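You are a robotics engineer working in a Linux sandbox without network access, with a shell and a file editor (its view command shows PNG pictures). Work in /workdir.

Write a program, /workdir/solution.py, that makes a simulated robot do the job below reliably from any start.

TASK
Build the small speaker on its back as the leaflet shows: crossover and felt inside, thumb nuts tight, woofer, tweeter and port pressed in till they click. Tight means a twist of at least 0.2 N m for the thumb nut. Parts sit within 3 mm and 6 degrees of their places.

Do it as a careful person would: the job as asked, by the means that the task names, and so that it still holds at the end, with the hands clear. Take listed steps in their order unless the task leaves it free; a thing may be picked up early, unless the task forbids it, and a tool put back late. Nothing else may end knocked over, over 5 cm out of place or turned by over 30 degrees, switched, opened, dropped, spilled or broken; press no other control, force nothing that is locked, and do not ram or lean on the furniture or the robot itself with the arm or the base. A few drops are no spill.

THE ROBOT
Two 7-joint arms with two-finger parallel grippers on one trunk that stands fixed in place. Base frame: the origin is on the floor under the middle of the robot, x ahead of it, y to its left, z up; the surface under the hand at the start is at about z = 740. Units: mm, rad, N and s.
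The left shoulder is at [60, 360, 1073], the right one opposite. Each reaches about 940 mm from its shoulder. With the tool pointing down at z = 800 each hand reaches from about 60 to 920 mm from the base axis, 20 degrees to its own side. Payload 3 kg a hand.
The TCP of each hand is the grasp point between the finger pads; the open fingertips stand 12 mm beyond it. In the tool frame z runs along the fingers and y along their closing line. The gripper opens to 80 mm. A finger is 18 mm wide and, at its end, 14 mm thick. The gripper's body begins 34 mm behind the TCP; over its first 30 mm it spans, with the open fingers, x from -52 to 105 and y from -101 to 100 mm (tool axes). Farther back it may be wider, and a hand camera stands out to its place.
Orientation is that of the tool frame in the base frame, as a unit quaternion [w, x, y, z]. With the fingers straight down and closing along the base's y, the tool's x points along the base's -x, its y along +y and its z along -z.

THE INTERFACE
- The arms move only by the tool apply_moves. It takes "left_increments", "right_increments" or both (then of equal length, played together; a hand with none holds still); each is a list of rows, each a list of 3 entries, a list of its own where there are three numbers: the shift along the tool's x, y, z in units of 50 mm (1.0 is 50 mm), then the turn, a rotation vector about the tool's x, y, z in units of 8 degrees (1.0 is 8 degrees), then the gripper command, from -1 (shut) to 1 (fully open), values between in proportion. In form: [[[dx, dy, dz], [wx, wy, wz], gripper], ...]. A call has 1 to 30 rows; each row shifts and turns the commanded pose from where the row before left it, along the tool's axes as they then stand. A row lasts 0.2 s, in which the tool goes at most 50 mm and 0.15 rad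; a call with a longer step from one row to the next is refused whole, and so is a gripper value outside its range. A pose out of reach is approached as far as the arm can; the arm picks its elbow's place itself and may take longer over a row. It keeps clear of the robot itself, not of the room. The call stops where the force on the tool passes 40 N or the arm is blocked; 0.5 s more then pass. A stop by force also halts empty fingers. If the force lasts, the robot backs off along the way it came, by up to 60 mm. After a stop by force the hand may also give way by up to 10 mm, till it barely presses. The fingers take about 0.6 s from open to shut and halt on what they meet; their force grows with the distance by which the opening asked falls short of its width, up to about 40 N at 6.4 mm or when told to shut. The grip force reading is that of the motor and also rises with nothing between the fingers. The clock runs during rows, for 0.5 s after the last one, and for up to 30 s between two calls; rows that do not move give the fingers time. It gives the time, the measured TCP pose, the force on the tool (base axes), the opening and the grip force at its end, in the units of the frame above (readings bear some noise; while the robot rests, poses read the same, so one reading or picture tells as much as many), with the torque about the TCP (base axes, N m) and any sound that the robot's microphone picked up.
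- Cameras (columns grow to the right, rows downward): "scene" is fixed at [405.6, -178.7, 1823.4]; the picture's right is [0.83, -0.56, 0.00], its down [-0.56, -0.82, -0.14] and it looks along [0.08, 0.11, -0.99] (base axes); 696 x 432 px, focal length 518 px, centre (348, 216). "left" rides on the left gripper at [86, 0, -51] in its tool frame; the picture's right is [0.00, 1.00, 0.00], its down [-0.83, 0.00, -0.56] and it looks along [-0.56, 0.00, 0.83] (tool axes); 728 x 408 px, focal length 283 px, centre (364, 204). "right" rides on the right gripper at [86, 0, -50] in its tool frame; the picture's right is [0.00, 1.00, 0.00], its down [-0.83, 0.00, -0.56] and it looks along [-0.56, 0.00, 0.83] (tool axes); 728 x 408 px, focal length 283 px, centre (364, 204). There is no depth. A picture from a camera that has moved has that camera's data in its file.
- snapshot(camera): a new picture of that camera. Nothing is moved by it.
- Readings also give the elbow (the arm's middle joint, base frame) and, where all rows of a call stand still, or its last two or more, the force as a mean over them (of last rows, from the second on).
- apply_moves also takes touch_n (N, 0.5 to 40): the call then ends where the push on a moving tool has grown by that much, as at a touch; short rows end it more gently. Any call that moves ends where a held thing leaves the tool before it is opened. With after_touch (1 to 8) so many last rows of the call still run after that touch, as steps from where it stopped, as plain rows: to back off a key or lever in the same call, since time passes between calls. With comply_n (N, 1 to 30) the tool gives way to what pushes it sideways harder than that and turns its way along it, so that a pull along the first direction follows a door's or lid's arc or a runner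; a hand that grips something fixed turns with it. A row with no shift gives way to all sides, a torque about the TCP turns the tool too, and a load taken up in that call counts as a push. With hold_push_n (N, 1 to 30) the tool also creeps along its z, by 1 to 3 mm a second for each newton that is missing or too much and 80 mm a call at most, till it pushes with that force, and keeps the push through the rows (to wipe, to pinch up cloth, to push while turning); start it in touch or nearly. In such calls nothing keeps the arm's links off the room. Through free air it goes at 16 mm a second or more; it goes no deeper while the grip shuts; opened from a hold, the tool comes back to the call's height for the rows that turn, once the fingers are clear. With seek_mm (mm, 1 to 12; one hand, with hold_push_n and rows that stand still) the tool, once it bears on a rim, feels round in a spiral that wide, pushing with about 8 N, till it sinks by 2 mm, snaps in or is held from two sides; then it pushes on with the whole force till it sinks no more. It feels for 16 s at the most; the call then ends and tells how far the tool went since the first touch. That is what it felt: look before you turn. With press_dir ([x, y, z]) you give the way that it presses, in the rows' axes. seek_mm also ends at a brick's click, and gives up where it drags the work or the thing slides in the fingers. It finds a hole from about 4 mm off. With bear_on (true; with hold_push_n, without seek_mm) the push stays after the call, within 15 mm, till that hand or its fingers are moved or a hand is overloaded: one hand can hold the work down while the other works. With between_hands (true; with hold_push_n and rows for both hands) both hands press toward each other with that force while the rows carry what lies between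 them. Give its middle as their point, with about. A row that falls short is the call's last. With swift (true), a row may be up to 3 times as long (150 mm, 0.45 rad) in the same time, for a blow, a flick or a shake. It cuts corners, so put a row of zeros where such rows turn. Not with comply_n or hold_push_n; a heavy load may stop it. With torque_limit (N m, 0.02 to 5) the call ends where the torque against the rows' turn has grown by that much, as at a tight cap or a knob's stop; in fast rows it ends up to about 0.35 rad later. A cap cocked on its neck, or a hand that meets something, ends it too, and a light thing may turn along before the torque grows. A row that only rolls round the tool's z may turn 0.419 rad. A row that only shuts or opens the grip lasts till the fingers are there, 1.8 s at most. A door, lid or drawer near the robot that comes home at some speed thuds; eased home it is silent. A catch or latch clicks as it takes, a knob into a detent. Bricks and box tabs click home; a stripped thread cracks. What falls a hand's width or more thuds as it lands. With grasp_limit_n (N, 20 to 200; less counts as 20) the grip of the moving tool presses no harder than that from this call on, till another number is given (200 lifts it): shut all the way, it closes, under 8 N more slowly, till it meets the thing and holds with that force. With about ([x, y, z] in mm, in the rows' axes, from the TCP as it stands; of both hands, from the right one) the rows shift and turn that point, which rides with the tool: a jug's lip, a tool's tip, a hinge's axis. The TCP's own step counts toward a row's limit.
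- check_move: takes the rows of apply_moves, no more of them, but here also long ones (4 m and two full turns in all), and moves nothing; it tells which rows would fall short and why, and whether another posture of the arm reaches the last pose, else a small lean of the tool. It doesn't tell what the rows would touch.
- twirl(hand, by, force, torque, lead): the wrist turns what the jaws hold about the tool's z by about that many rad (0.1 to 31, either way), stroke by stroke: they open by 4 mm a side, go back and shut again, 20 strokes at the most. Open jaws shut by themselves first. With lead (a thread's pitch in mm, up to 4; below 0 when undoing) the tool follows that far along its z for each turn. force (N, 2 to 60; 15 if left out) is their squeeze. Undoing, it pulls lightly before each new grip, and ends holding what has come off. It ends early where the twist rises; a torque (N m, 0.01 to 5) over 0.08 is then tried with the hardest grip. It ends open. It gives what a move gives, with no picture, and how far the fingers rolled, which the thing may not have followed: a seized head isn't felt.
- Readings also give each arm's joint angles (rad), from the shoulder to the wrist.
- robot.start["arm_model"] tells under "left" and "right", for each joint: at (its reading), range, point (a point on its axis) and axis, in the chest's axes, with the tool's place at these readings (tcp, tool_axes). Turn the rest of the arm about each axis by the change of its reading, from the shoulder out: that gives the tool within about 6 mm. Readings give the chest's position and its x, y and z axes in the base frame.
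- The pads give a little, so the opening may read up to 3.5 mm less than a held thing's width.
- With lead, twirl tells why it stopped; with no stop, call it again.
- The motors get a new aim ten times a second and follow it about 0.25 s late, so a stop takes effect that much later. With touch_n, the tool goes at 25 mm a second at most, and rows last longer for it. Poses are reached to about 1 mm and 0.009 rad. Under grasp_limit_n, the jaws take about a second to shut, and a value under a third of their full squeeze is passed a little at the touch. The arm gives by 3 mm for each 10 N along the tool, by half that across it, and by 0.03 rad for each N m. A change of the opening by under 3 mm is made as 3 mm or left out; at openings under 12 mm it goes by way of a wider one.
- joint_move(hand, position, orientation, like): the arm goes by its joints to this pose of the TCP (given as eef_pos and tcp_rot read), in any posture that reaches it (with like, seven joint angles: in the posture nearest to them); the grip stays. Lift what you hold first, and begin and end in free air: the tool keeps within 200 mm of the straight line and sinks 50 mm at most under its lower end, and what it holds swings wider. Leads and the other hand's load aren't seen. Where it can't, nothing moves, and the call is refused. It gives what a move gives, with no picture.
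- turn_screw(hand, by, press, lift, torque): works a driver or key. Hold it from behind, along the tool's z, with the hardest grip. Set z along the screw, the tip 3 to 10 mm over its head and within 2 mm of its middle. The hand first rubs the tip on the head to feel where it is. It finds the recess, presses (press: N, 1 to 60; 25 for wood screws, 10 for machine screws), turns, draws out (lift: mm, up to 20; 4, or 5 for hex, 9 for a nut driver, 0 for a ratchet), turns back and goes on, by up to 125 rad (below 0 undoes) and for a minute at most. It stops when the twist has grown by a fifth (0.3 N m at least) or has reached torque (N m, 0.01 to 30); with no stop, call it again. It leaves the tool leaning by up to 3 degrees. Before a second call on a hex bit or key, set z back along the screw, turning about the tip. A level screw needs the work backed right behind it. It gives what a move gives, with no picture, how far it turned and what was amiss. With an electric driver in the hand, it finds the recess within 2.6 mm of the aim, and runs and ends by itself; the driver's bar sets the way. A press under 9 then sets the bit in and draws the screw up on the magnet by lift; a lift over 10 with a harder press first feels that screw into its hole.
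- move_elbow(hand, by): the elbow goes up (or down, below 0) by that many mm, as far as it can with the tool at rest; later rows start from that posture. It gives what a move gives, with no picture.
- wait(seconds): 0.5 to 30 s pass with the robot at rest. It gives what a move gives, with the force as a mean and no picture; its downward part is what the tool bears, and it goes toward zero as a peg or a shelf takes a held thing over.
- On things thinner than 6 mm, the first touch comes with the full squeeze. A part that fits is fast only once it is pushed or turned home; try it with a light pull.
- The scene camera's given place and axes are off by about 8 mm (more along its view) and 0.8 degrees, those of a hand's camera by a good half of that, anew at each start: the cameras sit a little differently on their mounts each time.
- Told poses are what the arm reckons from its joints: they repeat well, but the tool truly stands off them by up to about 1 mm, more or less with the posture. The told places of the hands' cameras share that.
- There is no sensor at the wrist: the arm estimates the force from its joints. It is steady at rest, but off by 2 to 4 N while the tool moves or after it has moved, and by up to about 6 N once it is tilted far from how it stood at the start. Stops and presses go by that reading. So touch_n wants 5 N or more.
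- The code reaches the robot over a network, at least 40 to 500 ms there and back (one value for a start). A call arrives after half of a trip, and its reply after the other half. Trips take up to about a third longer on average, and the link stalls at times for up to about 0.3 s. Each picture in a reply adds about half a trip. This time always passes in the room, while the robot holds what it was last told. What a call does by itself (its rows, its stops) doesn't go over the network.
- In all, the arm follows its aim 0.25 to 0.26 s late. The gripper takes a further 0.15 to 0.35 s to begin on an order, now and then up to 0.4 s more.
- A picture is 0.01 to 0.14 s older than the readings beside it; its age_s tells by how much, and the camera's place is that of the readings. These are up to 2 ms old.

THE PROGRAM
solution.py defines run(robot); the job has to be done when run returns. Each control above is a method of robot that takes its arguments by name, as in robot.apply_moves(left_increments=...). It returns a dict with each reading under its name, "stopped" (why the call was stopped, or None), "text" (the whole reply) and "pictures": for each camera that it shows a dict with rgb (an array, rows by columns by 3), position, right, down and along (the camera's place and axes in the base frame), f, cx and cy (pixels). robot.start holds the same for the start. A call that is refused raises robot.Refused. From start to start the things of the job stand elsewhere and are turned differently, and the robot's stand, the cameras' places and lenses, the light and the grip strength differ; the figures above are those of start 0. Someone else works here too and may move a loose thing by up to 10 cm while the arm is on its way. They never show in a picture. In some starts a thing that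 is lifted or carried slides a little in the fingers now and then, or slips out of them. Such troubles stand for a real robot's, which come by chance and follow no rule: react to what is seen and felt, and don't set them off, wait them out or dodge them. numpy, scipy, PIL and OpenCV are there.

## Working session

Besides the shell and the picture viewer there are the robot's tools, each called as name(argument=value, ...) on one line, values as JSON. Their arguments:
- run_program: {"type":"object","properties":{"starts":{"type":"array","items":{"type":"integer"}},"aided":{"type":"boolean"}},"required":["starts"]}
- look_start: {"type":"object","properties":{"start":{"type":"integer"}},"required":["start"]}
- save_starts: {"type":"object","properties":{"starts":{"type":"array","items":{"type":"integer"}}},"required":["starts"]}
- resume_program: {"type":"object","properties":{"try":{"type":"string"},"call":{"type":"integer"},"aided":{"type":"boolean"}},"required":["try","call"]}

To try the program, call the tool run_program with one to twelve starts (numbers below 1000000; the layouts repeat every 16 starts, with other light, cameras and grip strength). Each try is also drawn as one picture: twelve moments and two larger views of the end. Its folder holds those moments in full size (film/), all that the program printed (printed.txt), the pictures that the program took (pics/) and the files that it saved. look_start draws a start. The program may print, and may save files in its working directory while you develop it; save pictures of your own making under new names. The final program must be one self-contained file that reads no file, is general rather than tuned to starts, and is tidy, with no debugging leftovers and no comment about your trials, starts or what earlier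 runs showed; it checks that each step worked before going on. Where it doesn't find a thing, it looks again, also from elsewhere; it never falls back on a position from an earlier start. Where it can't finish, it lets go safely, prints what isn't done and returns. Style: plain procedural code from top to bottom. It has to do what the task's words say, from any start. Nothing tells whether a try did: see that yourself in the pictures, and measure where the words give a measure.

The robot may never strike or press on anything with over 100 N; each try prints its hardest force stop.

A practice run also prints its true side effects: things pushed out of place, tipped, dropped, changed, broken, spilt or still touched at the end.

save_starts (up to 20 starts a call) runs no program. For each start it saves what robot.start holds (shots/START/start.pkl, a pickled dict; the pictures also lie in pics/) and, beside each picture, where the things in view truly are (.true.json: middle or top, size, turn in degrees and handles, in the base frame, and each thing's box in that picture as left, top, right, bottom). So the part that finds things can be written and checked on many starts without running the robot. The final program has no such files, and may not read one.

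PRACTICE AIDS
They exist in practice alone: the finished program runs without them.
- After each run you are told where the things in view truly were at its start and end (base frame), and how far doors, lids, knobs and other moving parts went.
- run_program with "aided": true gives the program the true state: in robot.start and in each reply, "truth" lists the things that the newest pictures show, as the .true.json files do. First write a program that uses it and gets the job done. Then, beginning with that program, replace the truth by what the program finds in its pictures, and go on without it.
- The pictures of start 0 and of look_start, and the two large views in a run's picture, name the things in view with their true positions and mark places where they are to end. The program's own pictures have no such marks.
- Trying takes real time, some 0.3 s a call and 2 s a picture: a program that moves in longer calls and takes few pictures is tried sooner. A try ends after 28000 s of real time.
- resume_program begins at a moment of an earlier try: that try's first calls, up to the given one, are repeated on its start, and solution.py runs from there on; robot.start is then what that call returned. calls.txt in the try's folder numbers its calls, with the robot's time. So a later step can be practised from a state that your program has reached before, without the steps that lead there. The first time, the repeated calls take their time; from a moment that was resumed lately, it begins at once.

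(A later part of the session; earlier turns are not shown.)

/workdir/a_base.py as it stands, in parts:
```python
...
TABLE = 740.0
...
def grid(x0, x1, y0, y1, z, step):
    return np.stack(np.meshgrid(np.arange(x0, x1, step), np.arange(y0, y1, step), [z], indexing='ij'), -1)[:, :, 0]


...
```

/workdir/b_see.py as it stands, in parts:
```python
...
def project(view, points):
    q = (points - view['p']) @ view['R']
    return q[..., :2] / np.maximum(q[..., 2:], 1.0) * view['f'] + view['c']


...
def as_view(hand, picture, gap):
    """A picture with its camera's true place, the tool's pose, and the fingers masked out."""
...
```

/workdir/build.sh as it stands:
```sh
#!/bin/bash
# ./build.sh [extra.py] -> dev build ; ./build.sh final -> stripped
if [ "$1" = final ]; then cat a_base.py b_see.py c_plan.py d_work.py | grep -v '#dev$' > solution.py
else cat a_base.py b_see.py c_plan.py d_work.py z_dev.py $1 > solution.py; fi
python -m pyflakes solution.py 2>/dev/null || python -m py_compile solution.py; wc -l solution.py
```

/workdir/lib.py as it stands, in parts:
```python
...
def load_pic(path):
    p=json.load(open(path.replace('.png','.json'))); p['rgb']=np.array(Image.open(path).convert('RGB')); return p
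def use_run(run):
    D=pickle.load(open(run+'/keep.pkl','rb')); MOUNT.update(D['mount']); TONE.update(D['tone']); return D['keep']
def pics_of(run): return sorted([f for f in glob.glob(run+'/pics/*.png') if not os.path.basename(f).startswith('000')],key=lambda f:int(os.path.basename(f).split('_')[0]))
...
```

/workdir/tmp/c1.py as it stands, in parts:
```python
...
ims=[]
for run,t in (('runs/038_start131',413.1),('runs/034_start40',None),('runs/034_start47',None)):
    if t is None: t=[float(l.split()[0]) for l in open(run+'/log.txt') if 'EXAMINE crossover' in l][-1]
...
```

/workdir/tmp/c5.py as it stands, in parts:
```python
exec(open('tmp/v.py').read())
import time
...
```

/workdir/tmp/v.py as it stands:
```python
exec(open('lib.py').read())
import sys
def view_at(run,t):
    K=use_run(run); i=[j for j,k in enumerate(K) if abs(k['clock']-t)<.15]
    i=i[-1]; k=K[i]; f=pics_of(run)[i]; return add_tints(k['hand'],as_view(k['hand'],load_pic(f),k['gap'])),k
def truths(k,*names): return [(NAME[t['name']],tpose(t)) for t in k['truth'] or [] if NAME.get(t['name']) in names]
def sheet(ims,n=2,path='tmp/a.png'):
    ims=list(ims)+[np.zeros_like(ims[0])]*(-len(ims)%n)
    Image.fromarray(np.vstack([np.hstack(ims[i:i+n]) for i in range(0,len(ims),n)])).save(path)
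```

```bash
cd /workdir; for r in $(ls -d runs/04[78]*); do echo == $r; grep -E 'TROUBLE|EXAMINE|relocate|picked|put down|SLID|MOVED (cross|woofer|felt)|fallen' $r/log.txt | cut -c1-180 | head -24; done
```

```text
== runs/047_start131
 420.3 TROUBLE crossover the crossover is not where it was
 489.3 EXAMINE crossover [ 468.  -234.9  760.3  219.5  -71.6   89.2] [-0.   1.2 -1.5  1.5] tilt 111
 489.3 relocate crossover [ 468.  -234.9  760.3  219.5  -71.6   89.2]  -2.1 right [ 472.3 -239.8  764.3  -49.4  -35.1   39.5] 12.1
 522.5 picked crossover right [ 472.3 -239.8  764.3  -49.4  -35.1   39.5] err [ 1.5  0.7 -0.1  0.  -0.2  0. ] width 69.6 [-0.1, 1.1, 0.9]
 530.6    SLID crossover board [  0.2   0.3   0.7   1.6 -68. ] tilt 43.0 at [ 519.3 -294.6  978.7  -51.     7.9  -13.1]
 542.2 put down crossover [ 519.5 -293.9  763.8  -50.9    7.7  -13.3] z 762.2 [-1.0, 1.5, 3.2]
 557.3 EXAMINE crossover [ 524.1 -302.1  740.    37.9    0.     0. ] [-0.9  0.9  0.  -0.1] tilt 0
 591.2 picked crossover right [ 524.9 -302.6  770.    37.8   -0.    -0. ] err [ 0.1 -0.7  0.2  0.1  0.  -0.1] width 23.7 [-0.7, 0.5, -0.2]
== runs/048_start40
 147.4 fallen crossover [ 746. -149.  771.   66.    0.    0.] 0.80 [-6. -4. 14. -3.] tilt 138
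 187.8 EXAMINE crossover [ 743.4 -148.   780.2  170.3 -125.7  -60.4] [ -0.4   0.9  -1.4 -78.7] tilt 138
 187.8 relocate crossover [ 743.4 -148.   780.2  170.3 -125.7  -60.4] CRAMPED -66.2 right [ 743.9 -147.8  789.    53.1    0.1   -0.1] -4.2
 187.8 TROUBLE crossover no hand can get at the crossover
 273.1 fallen crossover [ 746. -149.  771.   66.    0.    0.] 0.80 [-6. -4. 14. -3.] tilt 138
 315.7 EXAMINE crossover [ 743.5 -148.2  780.6  166.5 -127.9  -55.1] [ -0.1   0.4  -1.  -82.5] tilt 138
 315.7 relocate crossover [ 743.5 -148.2  780.6  166.5 -127.9  -55.1] CRAMPED -66.5 right [ 744.  -148.   789.    52.8    0.1   -0.1] -4.2
 315.7 TROUBLE crossover no hand can get at the crossover
 398.7 fallen crossover [ 746. -149.  771.   66.    0.    0.] 0.80 [-6. -4. 14. -3.] tilt 138
 433.0 EXAMINE crossover [ 743.3 -148.1  780.7  348.8 -126.6  -58.4] [ -0.4   0.7  -0.9 -80.2] tilt 138
 433.0 relocate crossover [ 743.3 -148.1  780.7  348.8 -126.6  -58.4] CRAMPED -66.3 right [ 743.8 -147.9  789.    53.4    0.4   -0.3] -4.2
 433.0 TROUBLE crossover no hand can get at the crossover
 511.3 fallen crossover [ 746. -146.  771.   66.    0.    0.] 0.80 [-6. -1. 14. -3.] tilt 138
 550.5 EXAMINE crossover [ 743.4 -148.1  780.5  349.7 -126.   -59.6] [ -0.4   0.8  -1.1 -79.3] tilt 138
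 550.5 relocate crossover [ 743.4 -148.1  780.5  349.7 -126.   -59.6] CRAMPED -66.3 right [ 743.9 -147.8  789.    52.8    0.1   -0.3] -4.2
 550.5 TROUBLE crossover no hand can get at the crossover
 634.7 fallen crossover [ 746. -146.  771.   66.    0.    0.] 0.81 [-6. -1. 14. -3.] tilt 138
 677.6 EXAMINE crossover [ 743.7 -148.   780.1  347.  -127.6  -56.1] [  0.    0.7  -1.5 -82. ] tilt 138
 677.6 relocate crossover [ 743.7 -148.   780.1  347.  -127.6  -56.1] CRAMPED -66.5 right [ 744.1 -147.7  789.    52.7    0.1   -0.2] -4.2
 677.6 TROUBLE crossover no hand can get at the crossover
 766.7 fallen crossover [ 746. -146.  771.   66.    0.    0.] 0.80 [-6. -1. 14. -3.] tilt 138
 809.1 EXAMINE crossover [ 743.5 -148.2  780.7 -111.4  166.7  -65.3] [-8.8 -3.1 -4.3 -0.4] tilt 138
 809.1 relocate crossover [ 743.5 -148.2  780.7 -111.4  166.7  -65.3] CRAMPED -3.5 right [ 743.4 -148.1  789.   -20.7    1.3   -0.5] -1.4
 838.1 TROUBLE crossover the right hand did not get down: stopped in row 3 (right hand): the force on the tool changed by as much as was asked; the commanded pose now lies on the r
```

```bash
cd /workdir && ./build.sh final && cp solution.py tmp/final_049.py && diff tmp/final_038.py solution.py; grep -n -E 'note\(|DEBUG|DEV|truth|open\(|pickle' solution.py
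```

```text
1536 solution.py
621a622,654
> def green_miss(views, poses):
>     """A cost for poses of the crossover: the less, the more green its board covers and the less of anything else."""
>     board = grid(-32.5, 35, -20, 22, 1, 5).reshape(-1, 3)
>     frames = attitude(poses).transpose(0, 2, 1)
>     lowest = poses[:, 2] + (corners('crossover', np.zeros(6))[:96:3] @ frames)[..., 2].min(1) - TABLE
>     total = np.maximum(-2 - lowest, 0) / 30 + np.maximum(lowest - 3, 0) / 300
>     for view in views:
>         sight = view['p'] - poses[:, :3]
>         area = (unit(sight) * frames[:, 2]).sum(1, keepdims=True) * 200 ** 2 / (sight ** 2).sum(1, keepdims=True)
>         green = sample(view['green'] - (1 - view['green']) * view['open'], project(view, poses[:, None, :3] + board @ frames))
>         total -= (green * np.where(outside(disc(13), board) < 0, -area, abs(area))).mean(1)
>     return total
> 
> 
> def crossover_pose(views, guess):
>     """The pose of the crossover, which may have toppled over an edge of its board or onto its coil, or None."""
>     def toppled(choices):
>         ahead, tip, across = np.radians(choices[..., 3:4]), choices[..., 4:5], choices[..., 5:]
>         return np.concatenate([choices[..., :3], choices[..., 3:4] + across, tip * np.cos(ahead), tip * np.sin(ahead)], -1)
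> 
>     lows = [np.r_[guess[:2] - 40, TABLE + 10, ahead, 90, across - 20] for ahead in range(0, 360, 90) for across in (0, 90)]
>     starts = [toppled(cheapest(lambda c: green_miss(views, toppled(c)), low, low + [80, 80, 50, 90, 90, 40], 3000)) for low in lows]
>     options = np.array([flat_pose('crossover', views, guess)] + [fit('crossover', views, x, (6, 4, 3, 2), loose=True)[0] for x in starts])
>     costs = green_miss(views, options) + 0.15 * (tilt(options) > 50)
>     best = costs.argmin() if costs.min() < 0 else 0
>     x = options[best]
>     if tilt(x) < 165:
>         return x if costs[best] < 0.5 else None
>     long_side = attitude(x)[:, 0]
>     heading = np.degrees(np.arctan2(long_side[1], long_side[0]))
>     return toppled(np.r_[x[:3], wrap(heading, 90), 179, heading - wrap(heading, 90)])
> 
> 
781c814
<     """The pose q, drawn back toward the shoulder as far as the arm's length calls for."""
---
>     """The pose q, shifted toward the shoulder or away from it as far as the arm's reach calls for."""
784a818,819
>     while stretch(hand, q)[0] < 215:
>         q = q - back
817a853,866
> def by_board(thing):
>     """A toppled crossover is taken by the edges of its board, across its level side."""
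>     return thing['name'] == 'crossover' and tilt(thing['x']) > 50
> 
> 
> def level_side(x):
>     """Which of a thing's x and y axes lies more nearly level."""
>     return abs(attitude(x)[2, :2]).argmin()
> 
> 
> def opening(thing):
>     return (80, 58)[level_side(thing['x'])] if by_board(thing) else GRIPS[thing['name']][2]
> 
> 
825c874
<     waist = SOLIDS[name][0][6] / 2 if thing.get('cramped') else GRIPS[name][1]
---
>     waist = SOLIDS[name][0][6] / 2 if thing.get('cramped') or by_board(thing) else GRIPS[name][1]
829c878
<     lowest = poses[:, 2] + (tools[:, 2] @ hand_points(GRIPS[name][2])[0].T).min(1)
---
>     lowest = poses[:, 2] + (tools[:, 2] @ hand_points(opening(thing))[0].T).min(1)
832a882,883
>     if by_board(thing):
>         askew = 2 * np.degrees(np.arccos(np.minimum(abs(tools[:, :, 1] @ attitude(x)[:, level_side(x)]), 1)))
839c890
<     gap, shift = GRIPS[thing['name']][2], 22 * (thing['name'] == 'felt')
---
>     gap, shift = opening(thing), 22 * (thing['name'] == 'felt')
859c910
<     angle = 0 if thing.get('cramped') else 76 if tilt(x) > 140 else 68
---
>     angle = 0 if thing.get('cramped') else 76 if tilt(x) > 125 else 68
877c928
<         worth = worth[likely] + 4 * np.minimum(clearance(field, hand, poses[likely], GRIPS[thing['name']][2]), 14)
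---
>         worth = worth[likely] + 4 * np.minimum(clearance(field, hand, poses[likely], opening(thing)), 14)
925a977
>     """Only parts of a bright colour are sought at the table's very edge, beyond which the dark robot shows."""
927c979,980
<     return search(name, views, (320, 1000, -620, 300), foot, np.arange(0, PERIOD.get(name, 1), 6), step)
---
>     near = 260 if name in ('nut', 'port', 'woofer') else 320
>     return search(name, views, (near, 1000, -620, 300), foot, np.arange(0, PERIOD.get(name, 1), 6), step)
1041c1094
<     x = flat_pose(name, views, x) if name in PERIOD else round_pose(name, views, x)
---
>     x = crossover_pose(views, x) if name == 'crossover' else flat_pose(name, views, x) if name in PERIOD else round_pose(name, views, x)
1079c1132
<     GAP[hand] = GRIPS[name][2]
---
>     GAP[hand] = opening(thing)
1112a1166
>     gap = opening(thing)
1114c1168
<     let_go(hand, GRIPS[thing['name']][2])
---
>     let_go(hand, gap)
1129c1183,1184
<     if grasp[0] < 1 and thing['name'] in PROFILES and tilt(thing['x']) > 20:
---
>     toppled = by_board(thing) or thing['name'] in PROFILES and tilt(thing['x']) > 20
>     if toppled and grasp[0] < (1 if grasp[3] < 6 else -12):
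1137c1192
<             room = clearance(distance_field([part], thing['x'], 240), freer[1], freer[2][None], GRIPS[thing['name']][2])[0]
---
>             room = clearance(distance_field([part], thing['x'], 240), freer[1], freer[2][None], opening(thing))[0]
```

run_program(starts=[310,311,312,313,314,315,316,317,318,319,320,321])

```text
start 310: the program ran to its end; ended at 1367 s after 727 calls; force stops 0; side effects: none; picture: runs/049_start310/film.png
truly, at the start (base frame, mm): speaker cabinet middle [790.0, -118.0, 789.0], turned 85.0 degrees; crossover board middle [528.0, -50.0, 754.0], turned 139.0 degrees; felt block middle [834.0, 54.0, 753.0], turned -97.0 degrees; baffle board middle [805.0, -268.0, 766.0], turned -88.0 degrees; woofer middle [744.0, 23.0, 759.0], turned -22.0 degrees; tweeter middle [700.0, 151.0, 752.0], turned -58.0 degrees; port tube middle [619.0, 144.0, 758.0], turned -52.0 degrees; thumb nut middle [580.0, -245.0, 747.0], turned -152.0 degrees; thumb nut middle [774.0, 138.0, 747.0], turned -167.0 degrees; thumb nut middle [801.0, -409.0, 747.0], turned 164.0 degrees; thumb nut middle [619.0, -4.0, 747.0], turned 92.0 degrees; control knob middle [672.0, 281.0, 754.0], turned -90.0 degrees; control knob middle [672.0, 328.0, 754.0], turned -90.0 degrees; lamp lens middle [672.0, 234.0, 754.0], turned -90.0 degrees; short glass valve middle [741.0, 305.0, 788.0], turned -90.0 degrees; control knob middle [672.0, 375.0, 754.0], turned -90.0 degrees
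truly, at the end (base frame, mm): speaker cabinet middle [686.0, -119.0, 789.0], turned 83.0 degrees; baffle board middle [692.0, -119.0, 822.0], turned 83.0 degrees; woofer middle [735.0, -124.0, 816.0], turned 36.0 degrees; tweeter middle [634.0, -112.0, 823.0], turned -69.0 degrees; port tube middle [680.0, -118.0, 817.0], turned -114.0 degrees; thumb nut middle [769.0, -177.0, 834.0], turned -106.0 degrees; thumb nut middle [780.0, -83.0, 834.0], turned -131.0 degrees; thumb nut middle [615.0, -63.0, 834.0], turned -126.0 degrees; thumb nut middle [604.0, -156.0, 834.0], turned 179.0 degrees; baffle rest middle [784.0, -269.0, 751.0], turned -88.0 degrees; control knob middle [672.0, 375.0, 754.0], turned -90.0 degrees; control knob middle [672.0, 328.0, 754.0], turned -90.0 degrees; control knob middle [672.0, 281.0, 754.0], turned -90.0 degrees; lamp lens middle [672.0, 234.0, 754.0], turned -90.0 degrees; short glass valve middle [741.0, 305.0, 788.0], turned -90.0 degrees
felt: the felt slipped out
thumb nut 2: the right hand did not get through: stopped in row 4 (right hand): the held thing left the tool; the commanded pose is now the measured one
The speaker is built.

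start 311: the program ran to its end; ended at 1245 s after 680 calls; force stops 0; side effects: none; picture: runs/049_start311/film.png
truly, at the start (base frame, mm): speaker cabinet middle [673.0, -61.0, 789.0], turned -82.0 degrees; crossover board middle [437.0, -50.0, 754.0], turned 80.0 degrees; felt block middle [918.0, 185.0, 753.0], turned 72.0 degrees; baffle board middle [596.0, -235.0, 766.0], turned -89.0 degrees; woofer middle [725.0, 80.0, 759.0], turned 51.0 degrees; tweeter middle [519.0, -6.0, 752.0], turned -109.0 degrees; port tube middle [440.0, 116.0, 758.0], turned 91.0 degrees; thumb nut middle [459.0, 68.0, 747.0], turned 108.0 degrees; thumb nut middle [601.0, 105.0, 747.0], turned -140.0 degrees; thumb nut middle [754.0, -308.0, 747.0], turned -116.0 degrees; thumb nut middle [678.0, -415.0, 747.0], turned -22.0 degrees; baffle rest middle [574.0, -236.0, 751.0], turned -89.0 degrees; short glass valve middle [641.0, 305.0, 788.0], turned -90.0 degrees; metal valve middle [703.0, 245.0, 779.0], turned -90.0 degrees; tall glass valve middle [765.0, 305.0, 802.0], turned -90.0 degrees; transformer module middle [703.0, 305.0, 775.0], turned -90.0 degrees
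truly, at the end (base frame, mm): speaker cabinet middle [671.0, -51.0, 789.0], turned -94.0 degrees; baffle board middle [665.0, -51.0, 822.0], turned -94.0 degrees; woofer middle [621.0, -47.0, 816.0], turned 117.0 degrees; tweeter middle [722.0, -55.0, 823.0], turned -152.0 degrees; port tube middle [676.0, -52.0, 817.0], turned 36.0 degrees; thumb nut middle [579.0, -92.0, 834.0], turned 88.0 degrees; thumb nut middle [751.0, -10.0, 834.0], turned -123.0 degrees; thumb nut middle [586.0, 2.0, 834.0], turned -56.0 degrees; thumb nut middle [744.0, -104.0, 834.0], turned 31.0 degrees; baffle rest middle [574.0, -236.0, 751.0], turned -89.0 degrees; control knob middle [572.0, 375.0, 754.0], turned -90.0 degrees; control knob middle [572.0, 328.0, 754.0], turned -90.0 degrees; short glass valve middle [641.0, 305.0, 788.0], turned -90.0 degrees; control knob middle [572.0, 281.0, 754.0], turned -90.0 degrees; lamp lens middle [572.0, 234.0, 754.0], turned -90.0 degrees; short glass valve middle [703.0, 365.0, 788.0], turned -90.0 degrees
The speaker is built.

start 312: the program ran to its end; ended at 1684 s after 788 calls; force stops 9, the hardest at 49 N; side effects: none; picture: runs/049_start312/film.png
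truly, at the start (base frame, mm): speaker cabinet middle [700.0, -159.0, 789.0], turned -93.0 degrees; crossover board middle [655.0, 103.0, 754.0], turned -5.0 degrees; felt block middle [783.0, 0.0, 753.0], turned -155.0 degrees; baffle board middle [750.0, -360.0, 766.0], turned -115.0 degrees; woofer middle [481.0, -56.0, 759.0], turned -161.0 degrees; tweeter middle [561.0, 32.0, 752.0], turned -66.0 degrees; port tube middle [772.0, 95.0, 758.0], turned 122.0 degrees; thumb nut middle [544.0, -174.0, 747.0], turned 71.0 degrees; thumb nut middle [674.0, 7.0, 747.0], turned -90.0 degrees; thumb nut middle [572.0, -402.0, 747.0], turned 43.0 degrees; thumb nut middle [587.0, -258.0, 747.0], turned -76.0 degrees; lamp lens middle [622.0, 184.0, 754.0], turned -90.0 degrees; short glass valve middle [691.0, 255.0, 788.0], turned -90.0 degrees; control knob middle [622.0, 231.0, 754.0], turned -90.0 degrees; metal valve middle [753.0, 195.0, 779.0], turned -90.0 degrees; control knob middle [622.0, 278.0, 754.0], turned -90.0 degrees
truly, at the end (base frame, mm): speaker cabinet middle [697.0, -155.0, 789.0], turned -97.0 degrees; crossover board middle [737.0, -161.0, 770.0], turned -97.0 degrees; felt block middle [647.0, -149.0, 765.0], turned -97.0 degrees; baffle board middle [690.0, -154.0, 822.0], turned -97.0 degrees; woofer middle [481.0, -56.0, 759.0], turned -161.0 degrees; tweeter middle [561.0, 32.0, 752.0], turned -66.0 degrees; port tube middle [772.0, 95.0, 758.0], turned 122.0 degrees; thumb nut middle [779.0, -118.0, 834.0], turned 89.0 degrees; thumb nut middle [768.0, -211.0, 834.0], turned 89.0 degrees; thumb nut middle [501.0, -539.0, 747.0], turned 59.0 degrees; thumb nut middle [614.0, -98.0, 834.0], turned -45.0 degrees; baffle rest middle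 [731.0, -351.0, 751.0], turned -115.0 degrees; control knob middle [622.0, 325.0, 754.0], turned -90.0 degrees; control knob middle [622.0, 278.0, 754.0], turned -90.0 degrees; control knob middle [622.0, 231.0, 754.0], turned -90.0 degrees; short glass valve middle [691.0, 255.0, 788.0], turned -90.0 degrees
thumb nut 1: the nut is not where it was
thumb nut 1: a move of the right hand ended early: stopped in row 4 (right hand): the held thing left the tool; the commanded pose is now the measured one
thumb nut 1: the nut slipped out
thumb nut 1: the nut slipped out
thumb nut 4: the right hand did not get through: stopped in row 4 (right hand): the held thing left the tool; the commanded pose is now the measured one
thumb nut 4: the right hand did not get through: stopped in row 4 (right hand): the force on the tool passed its limit at 49 N (the readings are from after the stop); the commanded pose is now the measured one
thumb nut 4: the right hand did not get through: stopped in row 2 (right hand): the force on the tool passed its limit at 40 N (the readings are from after the stop); the commanded pose is now the measured one
thumb nut 4: the right hand did not get through: stopped in row 7 (right hand): the force on the tool passed its limit at 42 N (the readings are from after the stop); the commanded pose is now the measured one
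thumb nut 4: the right hand did not get through: stopped in row 2 (right hand): the force on the tool passed its limit at 40 N (the readings are from after the stop); the commanded pose is now the measured one
thumb nut 4: the right hand did not get through: stopped in row 8 (right hand): the force on the tool passed its limit at 41 N (the readings are from after the stop); the commanded pose is now the measured one
thumb nut 4: the right hand did not get through: stopped in row 3 (right hand): the force on the tool passed its limit at 40 N (the readings are from after the stop); the commanded pose is now the measured one
thumb nut 4: the right hand did not get through: stopped in row 4 (right hand): the force on the tool passed its limit at 49 N (the readings are from after the stop); the commanded pose is now the measured one
thumb nut 4: the right hand did not get through: stopped in row 2 (right hand): the force on the tool passed its limit at 40 N (the readings are from after the stop); the commanded pose is now the measured one
thumb nut 4: the right hand did not get through: stopped in row 2 (right hand): the force on the tool passed its limit at 40 N (the readings are from after the stop); the commanded pose is now the measured one
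Not done: thumb nut 4, port, woofer, tweeter

start 313: the program ran to its end; ended at 2144 s after 1121 calls; force stops 0; side effects: none; picture: runs/049_start313/film.png
truly, at the start (base frame, mm): speaker cabinet middle [637.0, -109.0, 789.0], turned -88.0 degrees; crossover board middle [473.0, -139.0, 754.0], turned 80.0 degrees; felt block middle [562.0, 50.0, 753.0], turned 156.0 degrees; baffle board middle [686.0, -306.0, 766.0], turned -90.0 degrees; woofer middle [769.0, 56.0, 759.0], turned -74.0 degrees; tweeter middle [823.0, 164.0, 752.0], turned -136.0 degrees; port tube middle [450.0, 47.0, 758.0], turned 4.0 degrees; thumb nut middle [779.0, -119.0, 747.0], turned 152.0 degrees; thumb nut middle [675.0, 49.0, 747.0], turned -10.0 degrees; thumb nut middle [468.0, -286.0, 747.0], turned -61.0 degrees; thumb nut middle [764.0, -208.0, 747.0], turned -31.0 degrees; short glass valve middle [641.0, 305.0, 788.0], turned -90.0 degrees; metal valve middle [703.0, 245.0, 779.0], turned -90.0 degrees; lamp lens middle [572.0, 234.0, 754.0], turned -90.0 degrees; control knob middle [572.0, 281.0, 754.0], turned -90.0 degrees; transformer module middle [703.0, 305.0, 775.0], turned -90.0 degrees
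truly, at the end (base frame, mm): speaker cabinet middle [614.0, -102.0, 789.0], turned -97.0 degrees; baffle board middle [609.0, -100.0, 822.0], turned -97.0 degrees; woofer middle [565.0, -94.0, 816.0], turned -125.0 degrees; tweeter middle [666.0, -108.0, 823.0], turned 90.0 degrees; port tube middle [621.0, -102.0, 817.0], turned -68.0 degrees; thumb nut middle [520.0, -137.0, 834.0], turned -51.0 degrees; thumb nut middle [684.0, -158.0, 834.0], turned 99.0 degrees; thumb nut middle [697.0, -65.0, 834.0], turned -7.0 degrees; thumb nut middle [532.0, -43.0, 834.0], turned 21.0 degrees; baffle rest middle [665.0, -306.0, 751.0], turned -90.0 degrees; control knob middle [572.0, 375.0, 754.0], turned -90.0 degrees; control knob middle [572.0, 328.0, 754.0], turned -90.0 degrees; short glass valve middle [641.0, 305.0, 788.0], turned -90.0 degrees; control knob middle [572.0, 281.0, 754.0], turned -90.0 degrees; lamp lens middle [572.0, 234.0, 754.0], turned -90.0 degrees; short glass valve middle [703.0, 365.0, 788.0], turned -90.0 degrees
crossover: a move of the right hand ended early: stopped in row 7 (right hand): the held thing left the tool; the commanded pose is now the measured one
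felt: a move of the left hand ended early: stopped in row 8 (left hand): the held thing left the tool; the commanded pose is now the measured one
felt: a move of the left hand ended early: stopped in row 4 (left hand): the held thing left the tool; the commanded pose is now the measured one
felt: the right hand did not get through: stopped in row 7 (right hand): the held thing left the tool; the commanded pose is now the measured one
thumb nut 1: the right hand did not get through: stopped in row 13 (right hand): the held thing left the tool; the commanded pose is now the measured one
thumb nut 1: the right hand did not get through: stopped in row 9 (right hand): the held thing left the tool; the commanded pose is now the measured one
thumb nut 4: a move of the right hand ended early: stopped in row 8 (right hand): the held thing left the tool; the commanded pose is now the measured one
thumb nut 4: a move of the left hand ended early: stopped in row 4 (left hand): the held thing left the tool; the commanded pose is now the measured one
woofer: a move of the left hand ended early: stopped in row 5 (left hand): the held thing left the tool; the commanded pose is now the measured one
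tweeter: a move of the left hand ended early: stopped in row 6 (left hand): the held thing left the tool; the commanded pose is now the measured one
The speaker is built.

start 314: the program ran to its end; ended at 1354 s after 694 calls; force stops 0; side effects: none; picture: runs/049_start314/film.png
truly, at the start (base frame, mm): speaker cabinet middle [625.0, -106.0, 789.0], turned -92.0 degrees; crossover board middle [585.0, 150.0, 754.0], turned 95.0 degrees; felt block middle [698.0, 158.0, 753.0], turned -79.0 degrees; baffle board middle [665.0, -315.0, 766.0], turned -79.0 degrees; woofer middle [670.0, 41.0, 759.0], turned 155.0 degrees; tweeter middle [761.0, 78.0, 752.0], turned 81.0 degrees; port tube middle [468.0, 69.0, 758.0], turned 83.0 degrees; thumb nut middle [471.0, -20.0, 747.0], turned 2.0 degrees; thumb nut middle [761.0, 1.0, 747.0], turned 86.0 degrees; thumb nut middle [532.0, -206.0, 747.0], turned -21.0 degrees; thumb nut middle [446.0, -291.0, 747.0], turned -73.0 degrees; lamp lens middle [572.0, 234.0, 754.0], turned -90.0 degrees; short glass valve middle [641.0, 305.0, 788.0], turned -90.0 degrees; control knob middle [572.0, 281.0, 754.0], turned -90.0 degrees; metal valve middle [703.0, 245.0, 779.0], turned -90.0 degrees; baffle rest middle [643.0, -319.0, 751.0], turned -79.0 degrees
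truly, at the end (base frame, mm): speaker cabinet middle [625.0, -106.0, 789.0], turned -95.0 degrees; baffle board middle [618.0, -106.0, 822.0], turned -95.0 degrees; woofer middle [575.0, -102.0, 816.0], turned 136.0 degrees; tweeter middle [676.0, -111.0, 823.0], turned 41.0 degrees; port tube middle [630.0, -107.0, 817.0], turned 33.0 degrees; thumb nut middle [540.0, -51.0, 834.0], turned 135.0 degrees; thumb nut middle [705.0, -66.0, 834.0], turned 146.0 degrees; thumb nut middle [532.0, -145.0, 834.0], turned 6.0 degrees; thumb nut middle [697.0, -159.0, 834.0], turned -17.0 degrees; baffle rest middle [643.0, -319.0, 751.0], turned -79.0 degrees; control knob middle [572.0, 375.0, 754.0], turned -90.0 degrees; control knob middle [572.0, 328.0, 754.0], turned -90.0 degrees; short glass valve middle [641.0, 305.0, 788.0], turned -90.0 degrees; control knob middle [572.0, 281.0, 754.0], turned -90.0 degrees; lamp lens middle [572.0, 234.0, 754.0], turned -90.0 degrees; short glass valve middle [703.0, 365.0, 788.0], turned -90.0 degrees
thumb nut 4: the nut is not where it was
The speaker is built.

start 315: the program ran to its end; ended at 1360 s after 712 calls; force stops 0; side effects: none; picture: runs/049_start315/film.png
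truly, at the start (base frame, mm): speaker cabinet middle [678.0, -108.0, 789.0], turned -81.0 degrees; crossover board middle [403.0, -86.0, 754.0], turned 166.0 degrees; felt block middle [770.0, 89.0, 753.0], turned -96.0 degrees; baffle board middle [704.0, -292.0, 766.0], turned -87.0 degrees; woofer middle [672.0, 61.0, 759.0], turned 23.0 degrees; tweeter middle [584.0, 87.0, 752.0], turned -22.0 degrees; port tube middle [484.0, -97.0, 758.0], turned -165.0 degrees; thumb nut middle [693.0, 137.0, 747.0], turned -69.0 degrees; thumb nut middle [523.0, 72.0, 747.0], turned -106.0 degrees; thumb nut middle [481.0, -41.0, 747.0], turned -146.0 degrees; thumb nut middle [554.0, -290.0, 747.0], turned -41.0 degrees; lamp lens middle [572.0, 234.0, 754.0], turned -90.0 degrees; control knob middle [572.0, 281.0, 754.0], turned -90.0 degrees; short glass valve middle [641.0, 305.0, 788.0], turned -90.0 degrees; control knob middle [572.0, 328.0, 754.0], turned -90.0 degrees; metal valve middle [703.0, 245.0, 779.0], turned -90.0 degrees
truly, at the end (base frame, mm): speaker cabinet middle [670.0, -108.0, 789.0], turned -84.0 degrees; baffle board middle [664.0, -109.0, 822.0], turned -84.0 degrees; woofer middle [621.0, -113.0, 816.0], turned -10.0 degrees; tweeter middle [722.0, -103.0, 823.0], turned -53.0 degrees; port tube middle [676.0, -108.0, 817.0], turned 171.0 degrees; thumb nut middle [587.0, -165.0, 834.0], turned -120.0 degrees; thumb nut middle [577.0, -71.0, 834.0], turned -111.0 degrees; thumb nut middle [742.0, -54.0, 834.0], turned -4.0 degrees; thumb nut middle [752.0, -147.0, 834.0], turned 10.0 degrees; baffle rest middle [683.0, -293.0, 751.0], turned -87.0 degrees; control knob middle [572.0, 328.0, 754.0], turned -90.0 degrees; short glass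 valve middle [641.0, 305.0, 788.0], turned -90.0 degrees; control knob middle [572.0, 281.0, 754.0], turned -90.0 degrees; lamp lens middle [572.0, 234.0, 754.0], turned -90.0 degrees; short glass valve middle [703.0, 365.0, 788.0], turned -90.0 degrees; transformer module middle [703.0, 305.0, 775.0], turned -90.0 degrees
thumb nut 1: the nut is not where it was
thumb nut 3: a move of the right hand ended early: stopped in row 4 (right hand): the held thing left the tool; the commanded pose is now the measured one
The speaker is built.

start 316: the program ran to its end; ended at 1356 s after 727 calls; force stops 0; side effects: none; picture: runs/049_start316/film.png
truly, at the start (base frame, mm): speaker cabinet middle [665.0, -125.0, 789.0], turned -90.0 degrees; crossover board middle [426.0, 12.0, 754.0], turned -139.0 degrees; felt block middle [568.0, 28.0, 753.0], turned -84.0 degrees; baffle board middle [699.0, -303.0, 766.0], turned -103.0 degrees; woofer middle [688.0, 95.0, 759.0], turned -50.0 degrees; tweeter middle [913.0, 114.0, 752.0], turned -144.0 degrees; port tube middle [772.0, 22.0, 758.0], turned 25.0 degrees; thumb nut middle [578.0, -309.0, 747.0], turned 80.0 degrees; thumb nut middle [496.0, -158.0, 747.0], turned 160.0 degrees; thumb nut middle [533.0, -308.0, 747.0], turned -164.0 degrees; thumb nut middle [469.0, -248.0, 747.0], turned 178.0 degrees; short glass valve middle [641.0, 255.0, 788.0], turned -90.0 degrees; lamp lens middle [572.0, 184.0, 754.0], turned -90.0 degrees; metal valve middle [703.0, 195.0, 779.0], turned -90.0 degrees; control knob middle [572.0, 231.0, 754.0], turned -90.0 degrees; transformer module middle [703.0, 255.0, 775.0], turned -90.0 degrees
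truly, at the end (base frame, mm): speaker cabinet middle [669.0, -127.0, 789.0], turned -92.0 degrees; baffle board middle [663.0, -127.0, 822.0], turned -92.0 degrees; woofer middle [619.0, -125.0, 816.0], turned -98.0 degrees; tweeter middle [721.0, -128.0, 823.0], turned 170.0 degrees; port tube middle [675.0, -127.0, 817.0], turned -65.0 degrees; thumb nut middle [578.0, -172.0, 834.0], turned 135.0 degrees; thumb nut middle [744.0, -176.0, 834.0], turned -158.0 degrees; thumb nut middle [747.0, -82.0, 834.0], turned -103.0 degrees; thumb nut middle [581.0, -78.0, 834.0], turned -135.0 degrees; baffle rest middle [678.0, -298.0, 751.0], turned -103.0 degrees; control knob middle [572.0, 325.0, 754.0], turned -90.0 degrees; control knob middle [572.0, 278.0, 754.0], turned -90.0 degrees; short glass valve middle [641.0, 255.0, 788.0], turned -90.0 degrees; control knob middle [572.0, 231.0, 754.0], turned -90.0 degrees; short glass valve middle [703.0, 315.0, 788.0], turned -90.0 degrees; lamp lens middle [572.0, 184.0, 754.0], turned -90.0 degrees
baffle: a move of the right hand ended early: stopped in row 5 (right hand): the held thing left the tool; the commanded pose is now the measured one
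tweeter: a move of the right hand ended early: stopped in row 7 (right hand): the held thing left the tool; the commanded pose is now the measured one
The speaker is built.

start 317: the program ran to its end; ended at 1340 s after 785 calls; force stops 0; side effects: none; picture: runs/049_start317/film.png
truly, at the start (base frame, mm): speaker cabinet middle [656.0, -84.0, 789.0], turned -97.0 degrees; crossover board middle [634.0, 120.0, 754.0], turned 161.0 degrees; felt block middle [763.0, 45.0, 753.0], turned -101.0 degrees; baffle board middle [631.0, -267.0, 766.0], turned -103.0 degrees; woofer middle [411.0, 86.0, 759.0], turned -173.0 degrees; tweeter middle [871.0, 176.0, 752.0], turned 90.0 degrees; port tube middle [524.0, 56.0, 758.0], turned -106.0 degrees; thumb nut middle [416.0, -83.0, 747.0], turned -171.0 degrees; thumb nut middle [472.0, -75.0, 747.0], turned 45.0 degrees; thumb nut middle [807.0, -70.0, 747.0], turned 86.0 degrees; thumb nut middle [430.0, -163.0, 747.0], turned 3.0 degrees; lamp lens middle [572.0, 234.0, 754.0], turned -90.0 degrees; control knob middle [572.0, 281.0, 754.0], turned -90.0 degrees; short glass valve middle [641.0, 305.0, 788.0], turned -90.0 degrees; metal valve middle [703.0, 245.0, 779.0], turned -90.0 degrees; control knob middle [572.0, 328.0, 754.0], turned -90.0 degrees
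truly, at the end (base frame, mm): speaker cabinet middle [601.0, -78.0, 789.0], turned -111.0 degrees; baffle board middle [595.0, -75.0, 822.0], turned -111.0 degrees; woofer middle [554.0, -59.0, 816.0], turned 116.0 degrees; tweeter middle [649.0, -96.0, 823.0], turned 17.0 degrees; port tube middle [606.0, -80.0, 817.0], turned -86.0 degrees; thumb nut middle [535.0, -2.0, 834.0], turned -155.0 degrees; thumb nut middle [689.0, -62.0, 834.0], turned 76.0 degrees; thumb nut middle [501.0, -90.0, 834.0], turned 161.0 degrees; thumb nut middle [655.0, -150.0, 834.0], turned 32.0 degrees; baffle rest middle [610.0, -263.0, 751.0], turned -103.0 degrees; control knob middle [572.0, 375.0, 754.0], turned -90.0 degrees; control knob middle [572.0, 328.0, 754.0], turned -90.0 degrees; control knob middle [572.0, 281.0, 754.0], turned -90.0 degrees; short glass valve middle [641.0, 305.0, 788.0], turned -90.0 degrees; lamp lens middle [572.0, 234.0, 754.0], turned -90.0 degrees; short glass valve middle [703.0, 365.0, 788.0], turned -90.0 degrees
thumb nut 1: the nut slid in the fingers
thumb nut 4: the right hand did not get through: stopped in row 8 (right hand): the held thing left the tool; the commanded pose is now the measured one
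The speaker is built.

start 318: the program ran to its end; ended at 1628 s after 793 calls; force stops 0; side effects: none; picture: runs/049_start318/film.png
truly, at the start (base frame, mm): speaker cabinet middle [668.0, -210.0, 789.0], turned -90.0 degrees; crossover board middle [655.0, -67.0, 754.0], turned -95.0 degrees; felt block middle [757.0, -62.0, 753.0], turned -71.0 degrees; baffle board middle [690.0, -405.0, 766.0], turned -80.0 degrees; woofer middle [628.0, 40.0, 759.0], turned 59.0 degrees; tweeter middle [718.0, 29.0, 752.0], turned 140.0 degrees; port tube middle [428.0, -44.0, 758.0], turned 75.0 degrees; thumb nut middle [503.0, -285.0, 747.0], turned 118.0 degrees; thumb nut middle [481.0, -64.0, 747.0], turned 119.0 degrees; thumb nut middle [448.0, -419.0, 747.0], turned 108.0 degrees; thumb nut middle [438.0, -202.0, 747.0], turned 89.0 degrees; lamp lens middle [572.0, 134.0, 754.0], turned -90.0 degrees; baffle rest middle [669.0, -409.0, 751.0], turned -80.0 degrees; control knob middle [572.0, 181.0, 754.0], turned -90.0 degrees; short glass valve middle [641.0, 205.0, 788.0], turned -90.0 degrees; control knob middle [572.0, 228.0, 754.0], turned -90.0 degrees
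truly, at the end (base frame, mm): speaker cabinet middle [671.0, -204.0, 789.0], turned -97.0 degrees; baffle board middle [665.0, -204.0, 822.0], turned -97.0 degrees; woofer middle [621.0, -198.0, 816.0], turned 17.0 degrees; tweeter middle [723.0, -211.0, 823.0], turned 93.0 degrees; port tube middle [677.0, -205.0, 817.0], turned 26.0 degrees; thumb nut middle [577.0, -240.0, 834.0], turned 176.0 degrees; thumb nut middle [753.0, -167.0, 834.0], turned 158.0 degrees; thumb nut middle [741.0, -261.0, 834.0], turned 174.0 degrees; thumb nut middle [589.0, -147.0, 834.0], turned 132.0 degrees; baffle rest middle [669.0, -409.0, 751.0], turned -80.0 degrees; control knob middle [572.0, 275.0, 754.0], turned -90.0 degrees; control knob middle [572.0, 228.0, 754.0], turned -90.0 degrees; short glass valve middle [641.0, 205.0, 788.0], turned -90.0 degrees; preamp chassis middle [650.0, 505.0, 792.0], turned -90.0 degrees; control knob middle [572.0, 181.0, 754.0], turned -90.0 degrees; short glass valve middle [703.0, 265.0, 788.0], turned -90.0 degrees
crossover: the crossover is not where it was
crossover: the crossover slid in the fingers
thumb nut 1: a move of the right hand ended early: stopped in row 6 (right hand): the held thing left the tool; the commanded pose is now the measured one
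port: the port sits badly in the fingers
woofer: a move of the right hand ended early: stopped in row 5 (right hand): the held thing left the tool; the commanded pose is now the measured one
The speaker is built.

start 319: the program ran to its end; ended at 1018 s after 611 calls; force stops 0; side effects: none; picture: runs/049_start319/film.png
truly, at the start (base frame, mm): speaker cabinet middle [740.0, -143.0, 789.0], turned -98.0 degrees; crossover board middle [533.0, -210.0, 754.0], turned -124.0 degrees; felt block middle [825.0, -5.0, 753.0], turned -81.0 degrees; baffle board middle [693.0, -318.0, 766.0], turned -87.0 degrees; woofer middle [501.0, 19.0, 759.0], turned 66.0 degrees; tweeter middle [741.0, -10.0, 752.0], turned 73.0 degrees; port tube middle [781.0, 99.0, 758.0], turned -73.0 degrees; thumb nut middle [550.0, -102.0, 747.0], turned 89.0 degrees; thumb nut middle [656.0, 66.0, 747.0], turned 50.0 degrees; thumb nut middle [518.0, -343.0, 747.0], turned 22.0 degrees; thumb nut middle [693.0, -444.0, 747.0], turned 131.0 degrees; lamp lens middle [622.0, 184.0, 754.0], turned -90.0 degrees; short glass valve middle [691.0, 255.0, 788.0], turned -90.0 degrees; control knob middle [622.0, 231.0, 754.0], turned -90.0 degrees; metal valve middle [753.0, 195.0, 779.0], turned -90.0 degrees; control knob middle [622.0, 278.0, 754.0], turned -90.0 degrees
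truly, at the end (base frame, mm): speaker cabinet middle [717.0, -172.0, 789.0], turned -104.0 degrees; baffle board middle [711.0, -170.0, 822.0], turned -104.0 degrees; woofer middle [669.0, -159.0, 816.0], turned 12.0 degrees; tweeter middle [768.0, -184.0, 823.0], turned 119.0 degrees; port tube middle [723.0, -172.0, 817.0], turned -107.0 degrees; thumb nut middle [620.0, -196.0, 834.0], turned 141.0 degrees; thumb nut middle [781.0, -236.0, 834.0], turned 86.0 degrees; thumb nut middle [643.0, -105.0, 834.0], turned 87.0 degrees; thumb nut middle [804.0, -145.0, 834.0], turned -160.0 degrees; baffle rest middle [672.0, -319.0, 751.0], turned -87.0 degrees; control knob middle [622.0, 325.0, 754.0], turned -90.0 degrees; control knob middle [622.0, 278.0, 754.0], turned -90.0 degrees; control knob middle [622.0, 231.0, 754.0], turned -90.0 degrees; short glass valve middle [691.0, 255.0, 788.0], turned -90.0 degrees; lamp lens middle [622.0, 184.0, 754.0], turned -90.0 degrees; short glass valve middle [753.0, 315.0, 788.0], turned -90.0 degrees
The speaker is built.

start 320: the program ran to its end; ended at 1257 s after 675 calls; force stops 0; side effects: none; picture: runs/049_start320/film.png
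truly, at the start (base frame, mm): speaker cabinet middle [621.0, -91.0, 789.0], turned -89.0 degrees; crossover board middle [608.0, 63.0, 754.0], turned 95.0 degrees; felt block middle [777.0, 34.0, 753.0], turned -25.0 degrees; baffle board middle [713.0, -259.0, 766.0], turned -102.0 degrees; woofer middle [779.0, -108.0, 759.0], turned -8.0 degrees; tweeter middle [688.0, 144.0, 752.0], turned -95.0 degrees; port tube middle [375.0, 70.0, 758.0], turned 104.0 degrees; thumb nut middle [699.0, 58.0, 747.0], turned 177.0 degrees; thumb nut middle [491.0, -257.0, 747.0], turned -178.0 degrees; thumb nut middle [478.0, -179.0, 747.0], turned -108.0 degrees; thumb nut middle [566.0, -258.0, 747.0], turned 108.0 degrees; metal valve middle [703.0, 245.0, 779.0], turned -90.0 degrees; transformer module middle [765.0, 245.0, 780.0], turned -90.0 degrees; tall glass valve middle [765.0, 305.0, 802.0], turned -90.0 degrees; short glass valve middle [641.0, 305.0, 788.0], turned -90.0 degrees; transformer module middle [703.0, 305.0, 775.0], turned -90.0 degrees
truly, at the end (base frame, mm): speaker cabinet middle [620.0, -100.0, 789.0], turned -91.0 degrees; baffle board middle [613.0, -100.0, 822.0], turned -91.0 degrees; woofer middle [569.0, -99.0, 816.0], turned 21.0 degrees; tweeter middle [671.0, -101.0, 823.0], turned 154.0 degrees; port tube middle [625.0, -100.0, 817.0], turned 48.0 degrees; thumb nut middle [698.0, -55.0, 834.0], turned -54.0 degrees; thumb nut middle [696.0, -149.0, 834.0], turned -124.0 degrees; thumb nut middle [530.0, -146.0, 834.0], turned -109.0 degrees; thumb nut middle [532.0, -52.0, 834.0], turned 136.0 degrees; baffle rest middle [692.0, -255.0, 751.0], turned -102.0 degrees; control knob middle [572.0, 375.0, 754.0], turned -90.0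 degrees; control knob middle [572.0, 328.0, 754.0], turned -90.0 degrees; short glass valve middle [641.0, 305.0, 788.0], turned -90.0 degrees; control knob middle [572.0, 281.0, 754.0], turned -90.0 degrees; lamp lens middle [572.0, 234.0, 754.0], turned -90.0 degrees; short glass valve middle [703.0, 365.0, 788.0], turned -90.0 degrees
The speaker is built.

start 321: the program ran to its end; ended at 1265 s after 649 calls; force stops 0; side effects: none; picture: runs/049_start321/film.png
truly, at the start (base frame, mm): speaker cabinet middle [725.0, -220.0, 789.0], turned -91.0 degrees; crossover board middle [500.0, -131.0, 754.0], turned -111.0 degrees; felt block middle [848.0, -83.0, 753.0], turned -93.0 degrees; baffle board middle [773.0, -375.0, 766.0], turned -87.0 degrees; woofer middle [741.0, -36.0, 759.0], turned 60.0 degrees; tweeter middle [744.0, 56.0, 752.0], turned 80.0 degrees; port tube middle [592.0, 65.0, 758.0], turned 73.0 degrees; thumb nut middle [881.0, 53.0, 747.0], turned 37.0 degrees; thumb nut middle [577.0, -182.0, 747.0], turned -57.0 degrees; thumb nut middle [830.0, -485.0, 747.0], turned -113.0 degrees; thumb nut middle [536.0, -281.0, 747.0], turned -15.0 degrees; lamp lens middle [672.0, 134.0, 754.0], turned -90.0 degrees; control knob middle [672.0, 181.0, 754.0], turned -90.0 degrees; control knob middle [672.0, 228.0, 754.0], turned -90.0 degrees; short glass valve middle [741.0, 205.0, 788.0], turned -90.0 degrees; control knob middle [672.0, 275.0, 754.0], turned -90.0 degrees
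truly, at the end (base frame, mm): speaker cabinet middle [725.0, -219.0, 789.0], turned -96.0 degrees; baffle board middle [719.0, -218.0, 822.0], turned -96.0 degrees; woofer middle [675.0, -213.0, 816.0], turned 28.0 degrees; tweeter middle [777.0, -225.0, 823.0], turned -16.0 degrees; port tube middle [731.0, -220.0, 817.0], turned 26.0 degrees; thumb nut middle [631.0, -256.0, 834.0], turned 86.0 degrees; thumb nut middle [641.0, -163.0, 834.0], turned -3.0 degrees; thumb nut middle [807.0, -181.0, 834.0], turned 15.0 degrees; thumb nut middle [797.0, -274.0, 834.0], turned 40.0 degrees; baffle rest middle [752.0, -376.0, 751.0], turned -87.0 degrees; control knob middle [672.0, 275.0, 754.0], turned -90.0 degrees; control knob middle [672.0, 228.0, 754.0], turned -90.0 degrees; control knob middle [672.0, 181.0, 754.0], turned -90.0 degrees; short glass valve middle [741.0, 205.0, 788.0], turned -90.0 degrees; preamp chassis middle [750.0, 505.0, 792.0], turned -90.0 degrees
The speaker is built.
```

View /workdir/runs/049_start312/film.png

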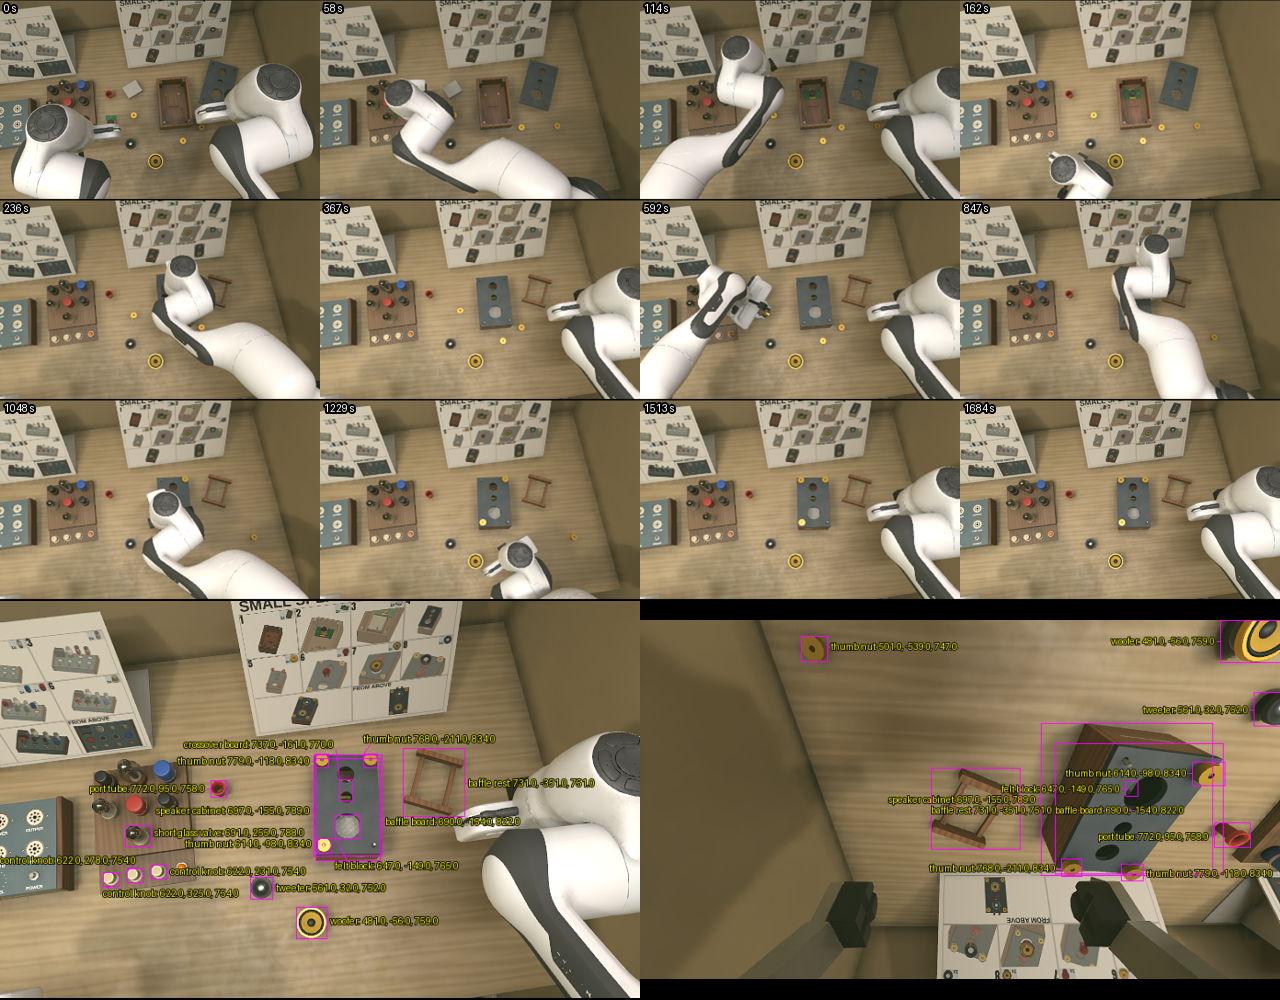

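```bash
cd /workdir; ls runs/049_start312 runs/049_start312/film; awk '$2>1040 && $2<1200' runs/049_start312/calls.txt | head -70 | awk '{printf "%s:%s:%s ", $1,$2,substr($4,1,5)}'; cat > tmp/w1.py <<'E'
exec(open('tmp/v.py').read())
ims=[]
for run in ['runs/038_start129','runs/038_start135','runs/038_start131','runs/041_start150','runs/037_start120','runs/038_start124']:
    K=use_run(run); F=pics_of(run)
    rack=[t for t in K[8]['things'] if t['name']=='rack'][0]['x']
    j=[i for i,k in enumerate(K) if k['hand']=='right'][0]
    v=as_view('right',load_pic(F[j]),80)
    im=np.clip(v['image'],0,255).astype(np.uint8).copy()
    for u in project(v,grid(300,900,rack[1]-855,rack[1]-854,TABLE,25).reshape(-1,3)): cv2.circle(im,tuple(u.astype(int)),1,(255,0,255),-1)
    cv2.putText(im,run[5:]+str(rack[:2].round()),(5,15),0,.5,(255,0,0))
    ims.append(im[:,:400])
sheet(ims,3)
E
python tmp/w1.py
```

```text
runs/049_start312:
calls.txt
film
film.png
pics
printed.txt
solution.py

runs/049_start312/film:
00_0s.png
01_58s.png
02_114s.png
03_162s.png
04_236s.png
05_367s.png
06_592s.png
07_847s.png
08_1048s.png
09_1229s.png
10_1513s.png
11_1684s.png
427:1041.6:apply 428:1043.0:apply 429:1045.0:apply 430:1046.4:apply 431:1048.4:apply 432:1050.0:apply 433:1052.0:apply 434:1053.2:apply 435:1055.2:apply 436:1056.6:apply 437:1058.7:apply 438:1060.0:apply 439:1062.0:apply 440:1063.4:apply 441:1066.1:apply 442:1068.0:apply 443:1070.1:apply 444:1071.5:apply 445:1073.4:apply 446:1074.6:apply 447:1076.6:apply 448:1077.9:apply 449:1079.9:apply 450:1081.3:apply 451:1083.5:apply 452:1084.7:apply 453:1087.4:apply 454:1089.5:apply 455:1091.6:apply 456:1093.0:apply 457:1095.0:apply 458:1096.8:apply 459:1098.7:apply 460:1100.1:apply 461:1102.1:apply 462:1103.5:apply 463:1105.5:apply 464:1106.6:apply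 465:1108.6:apply 466:1110.0:apply 467:1112.0:apply 468:1113.8:apply 469:1115.7:apply 470:1117.3:apply 471:1119.3:apply 472:1120.7:apply 473:1122.7:apply 474:1123.8:apply 475:1125.8:apply 476:1127.2:apply 477:1128.8:apply 478:1130.2:apply 479:1130.5:snaps 480:1131.7:apply 481:1132.0:snaps 482:1133.3:apply 483:1133.6:snaps 484:1134.9:apply 485:1135.2:snaps 486:1136.4:apply 487:1136.8:snaps 488:1138.2:apply 489:1138.5:snaps 490:1139.8:apply 491:1140.0:snaps 492:1141.3:apply 493:1141.6:snaps 494:1142.8:apply 495:1143.0:snaps 496:1144.3:apply 
```

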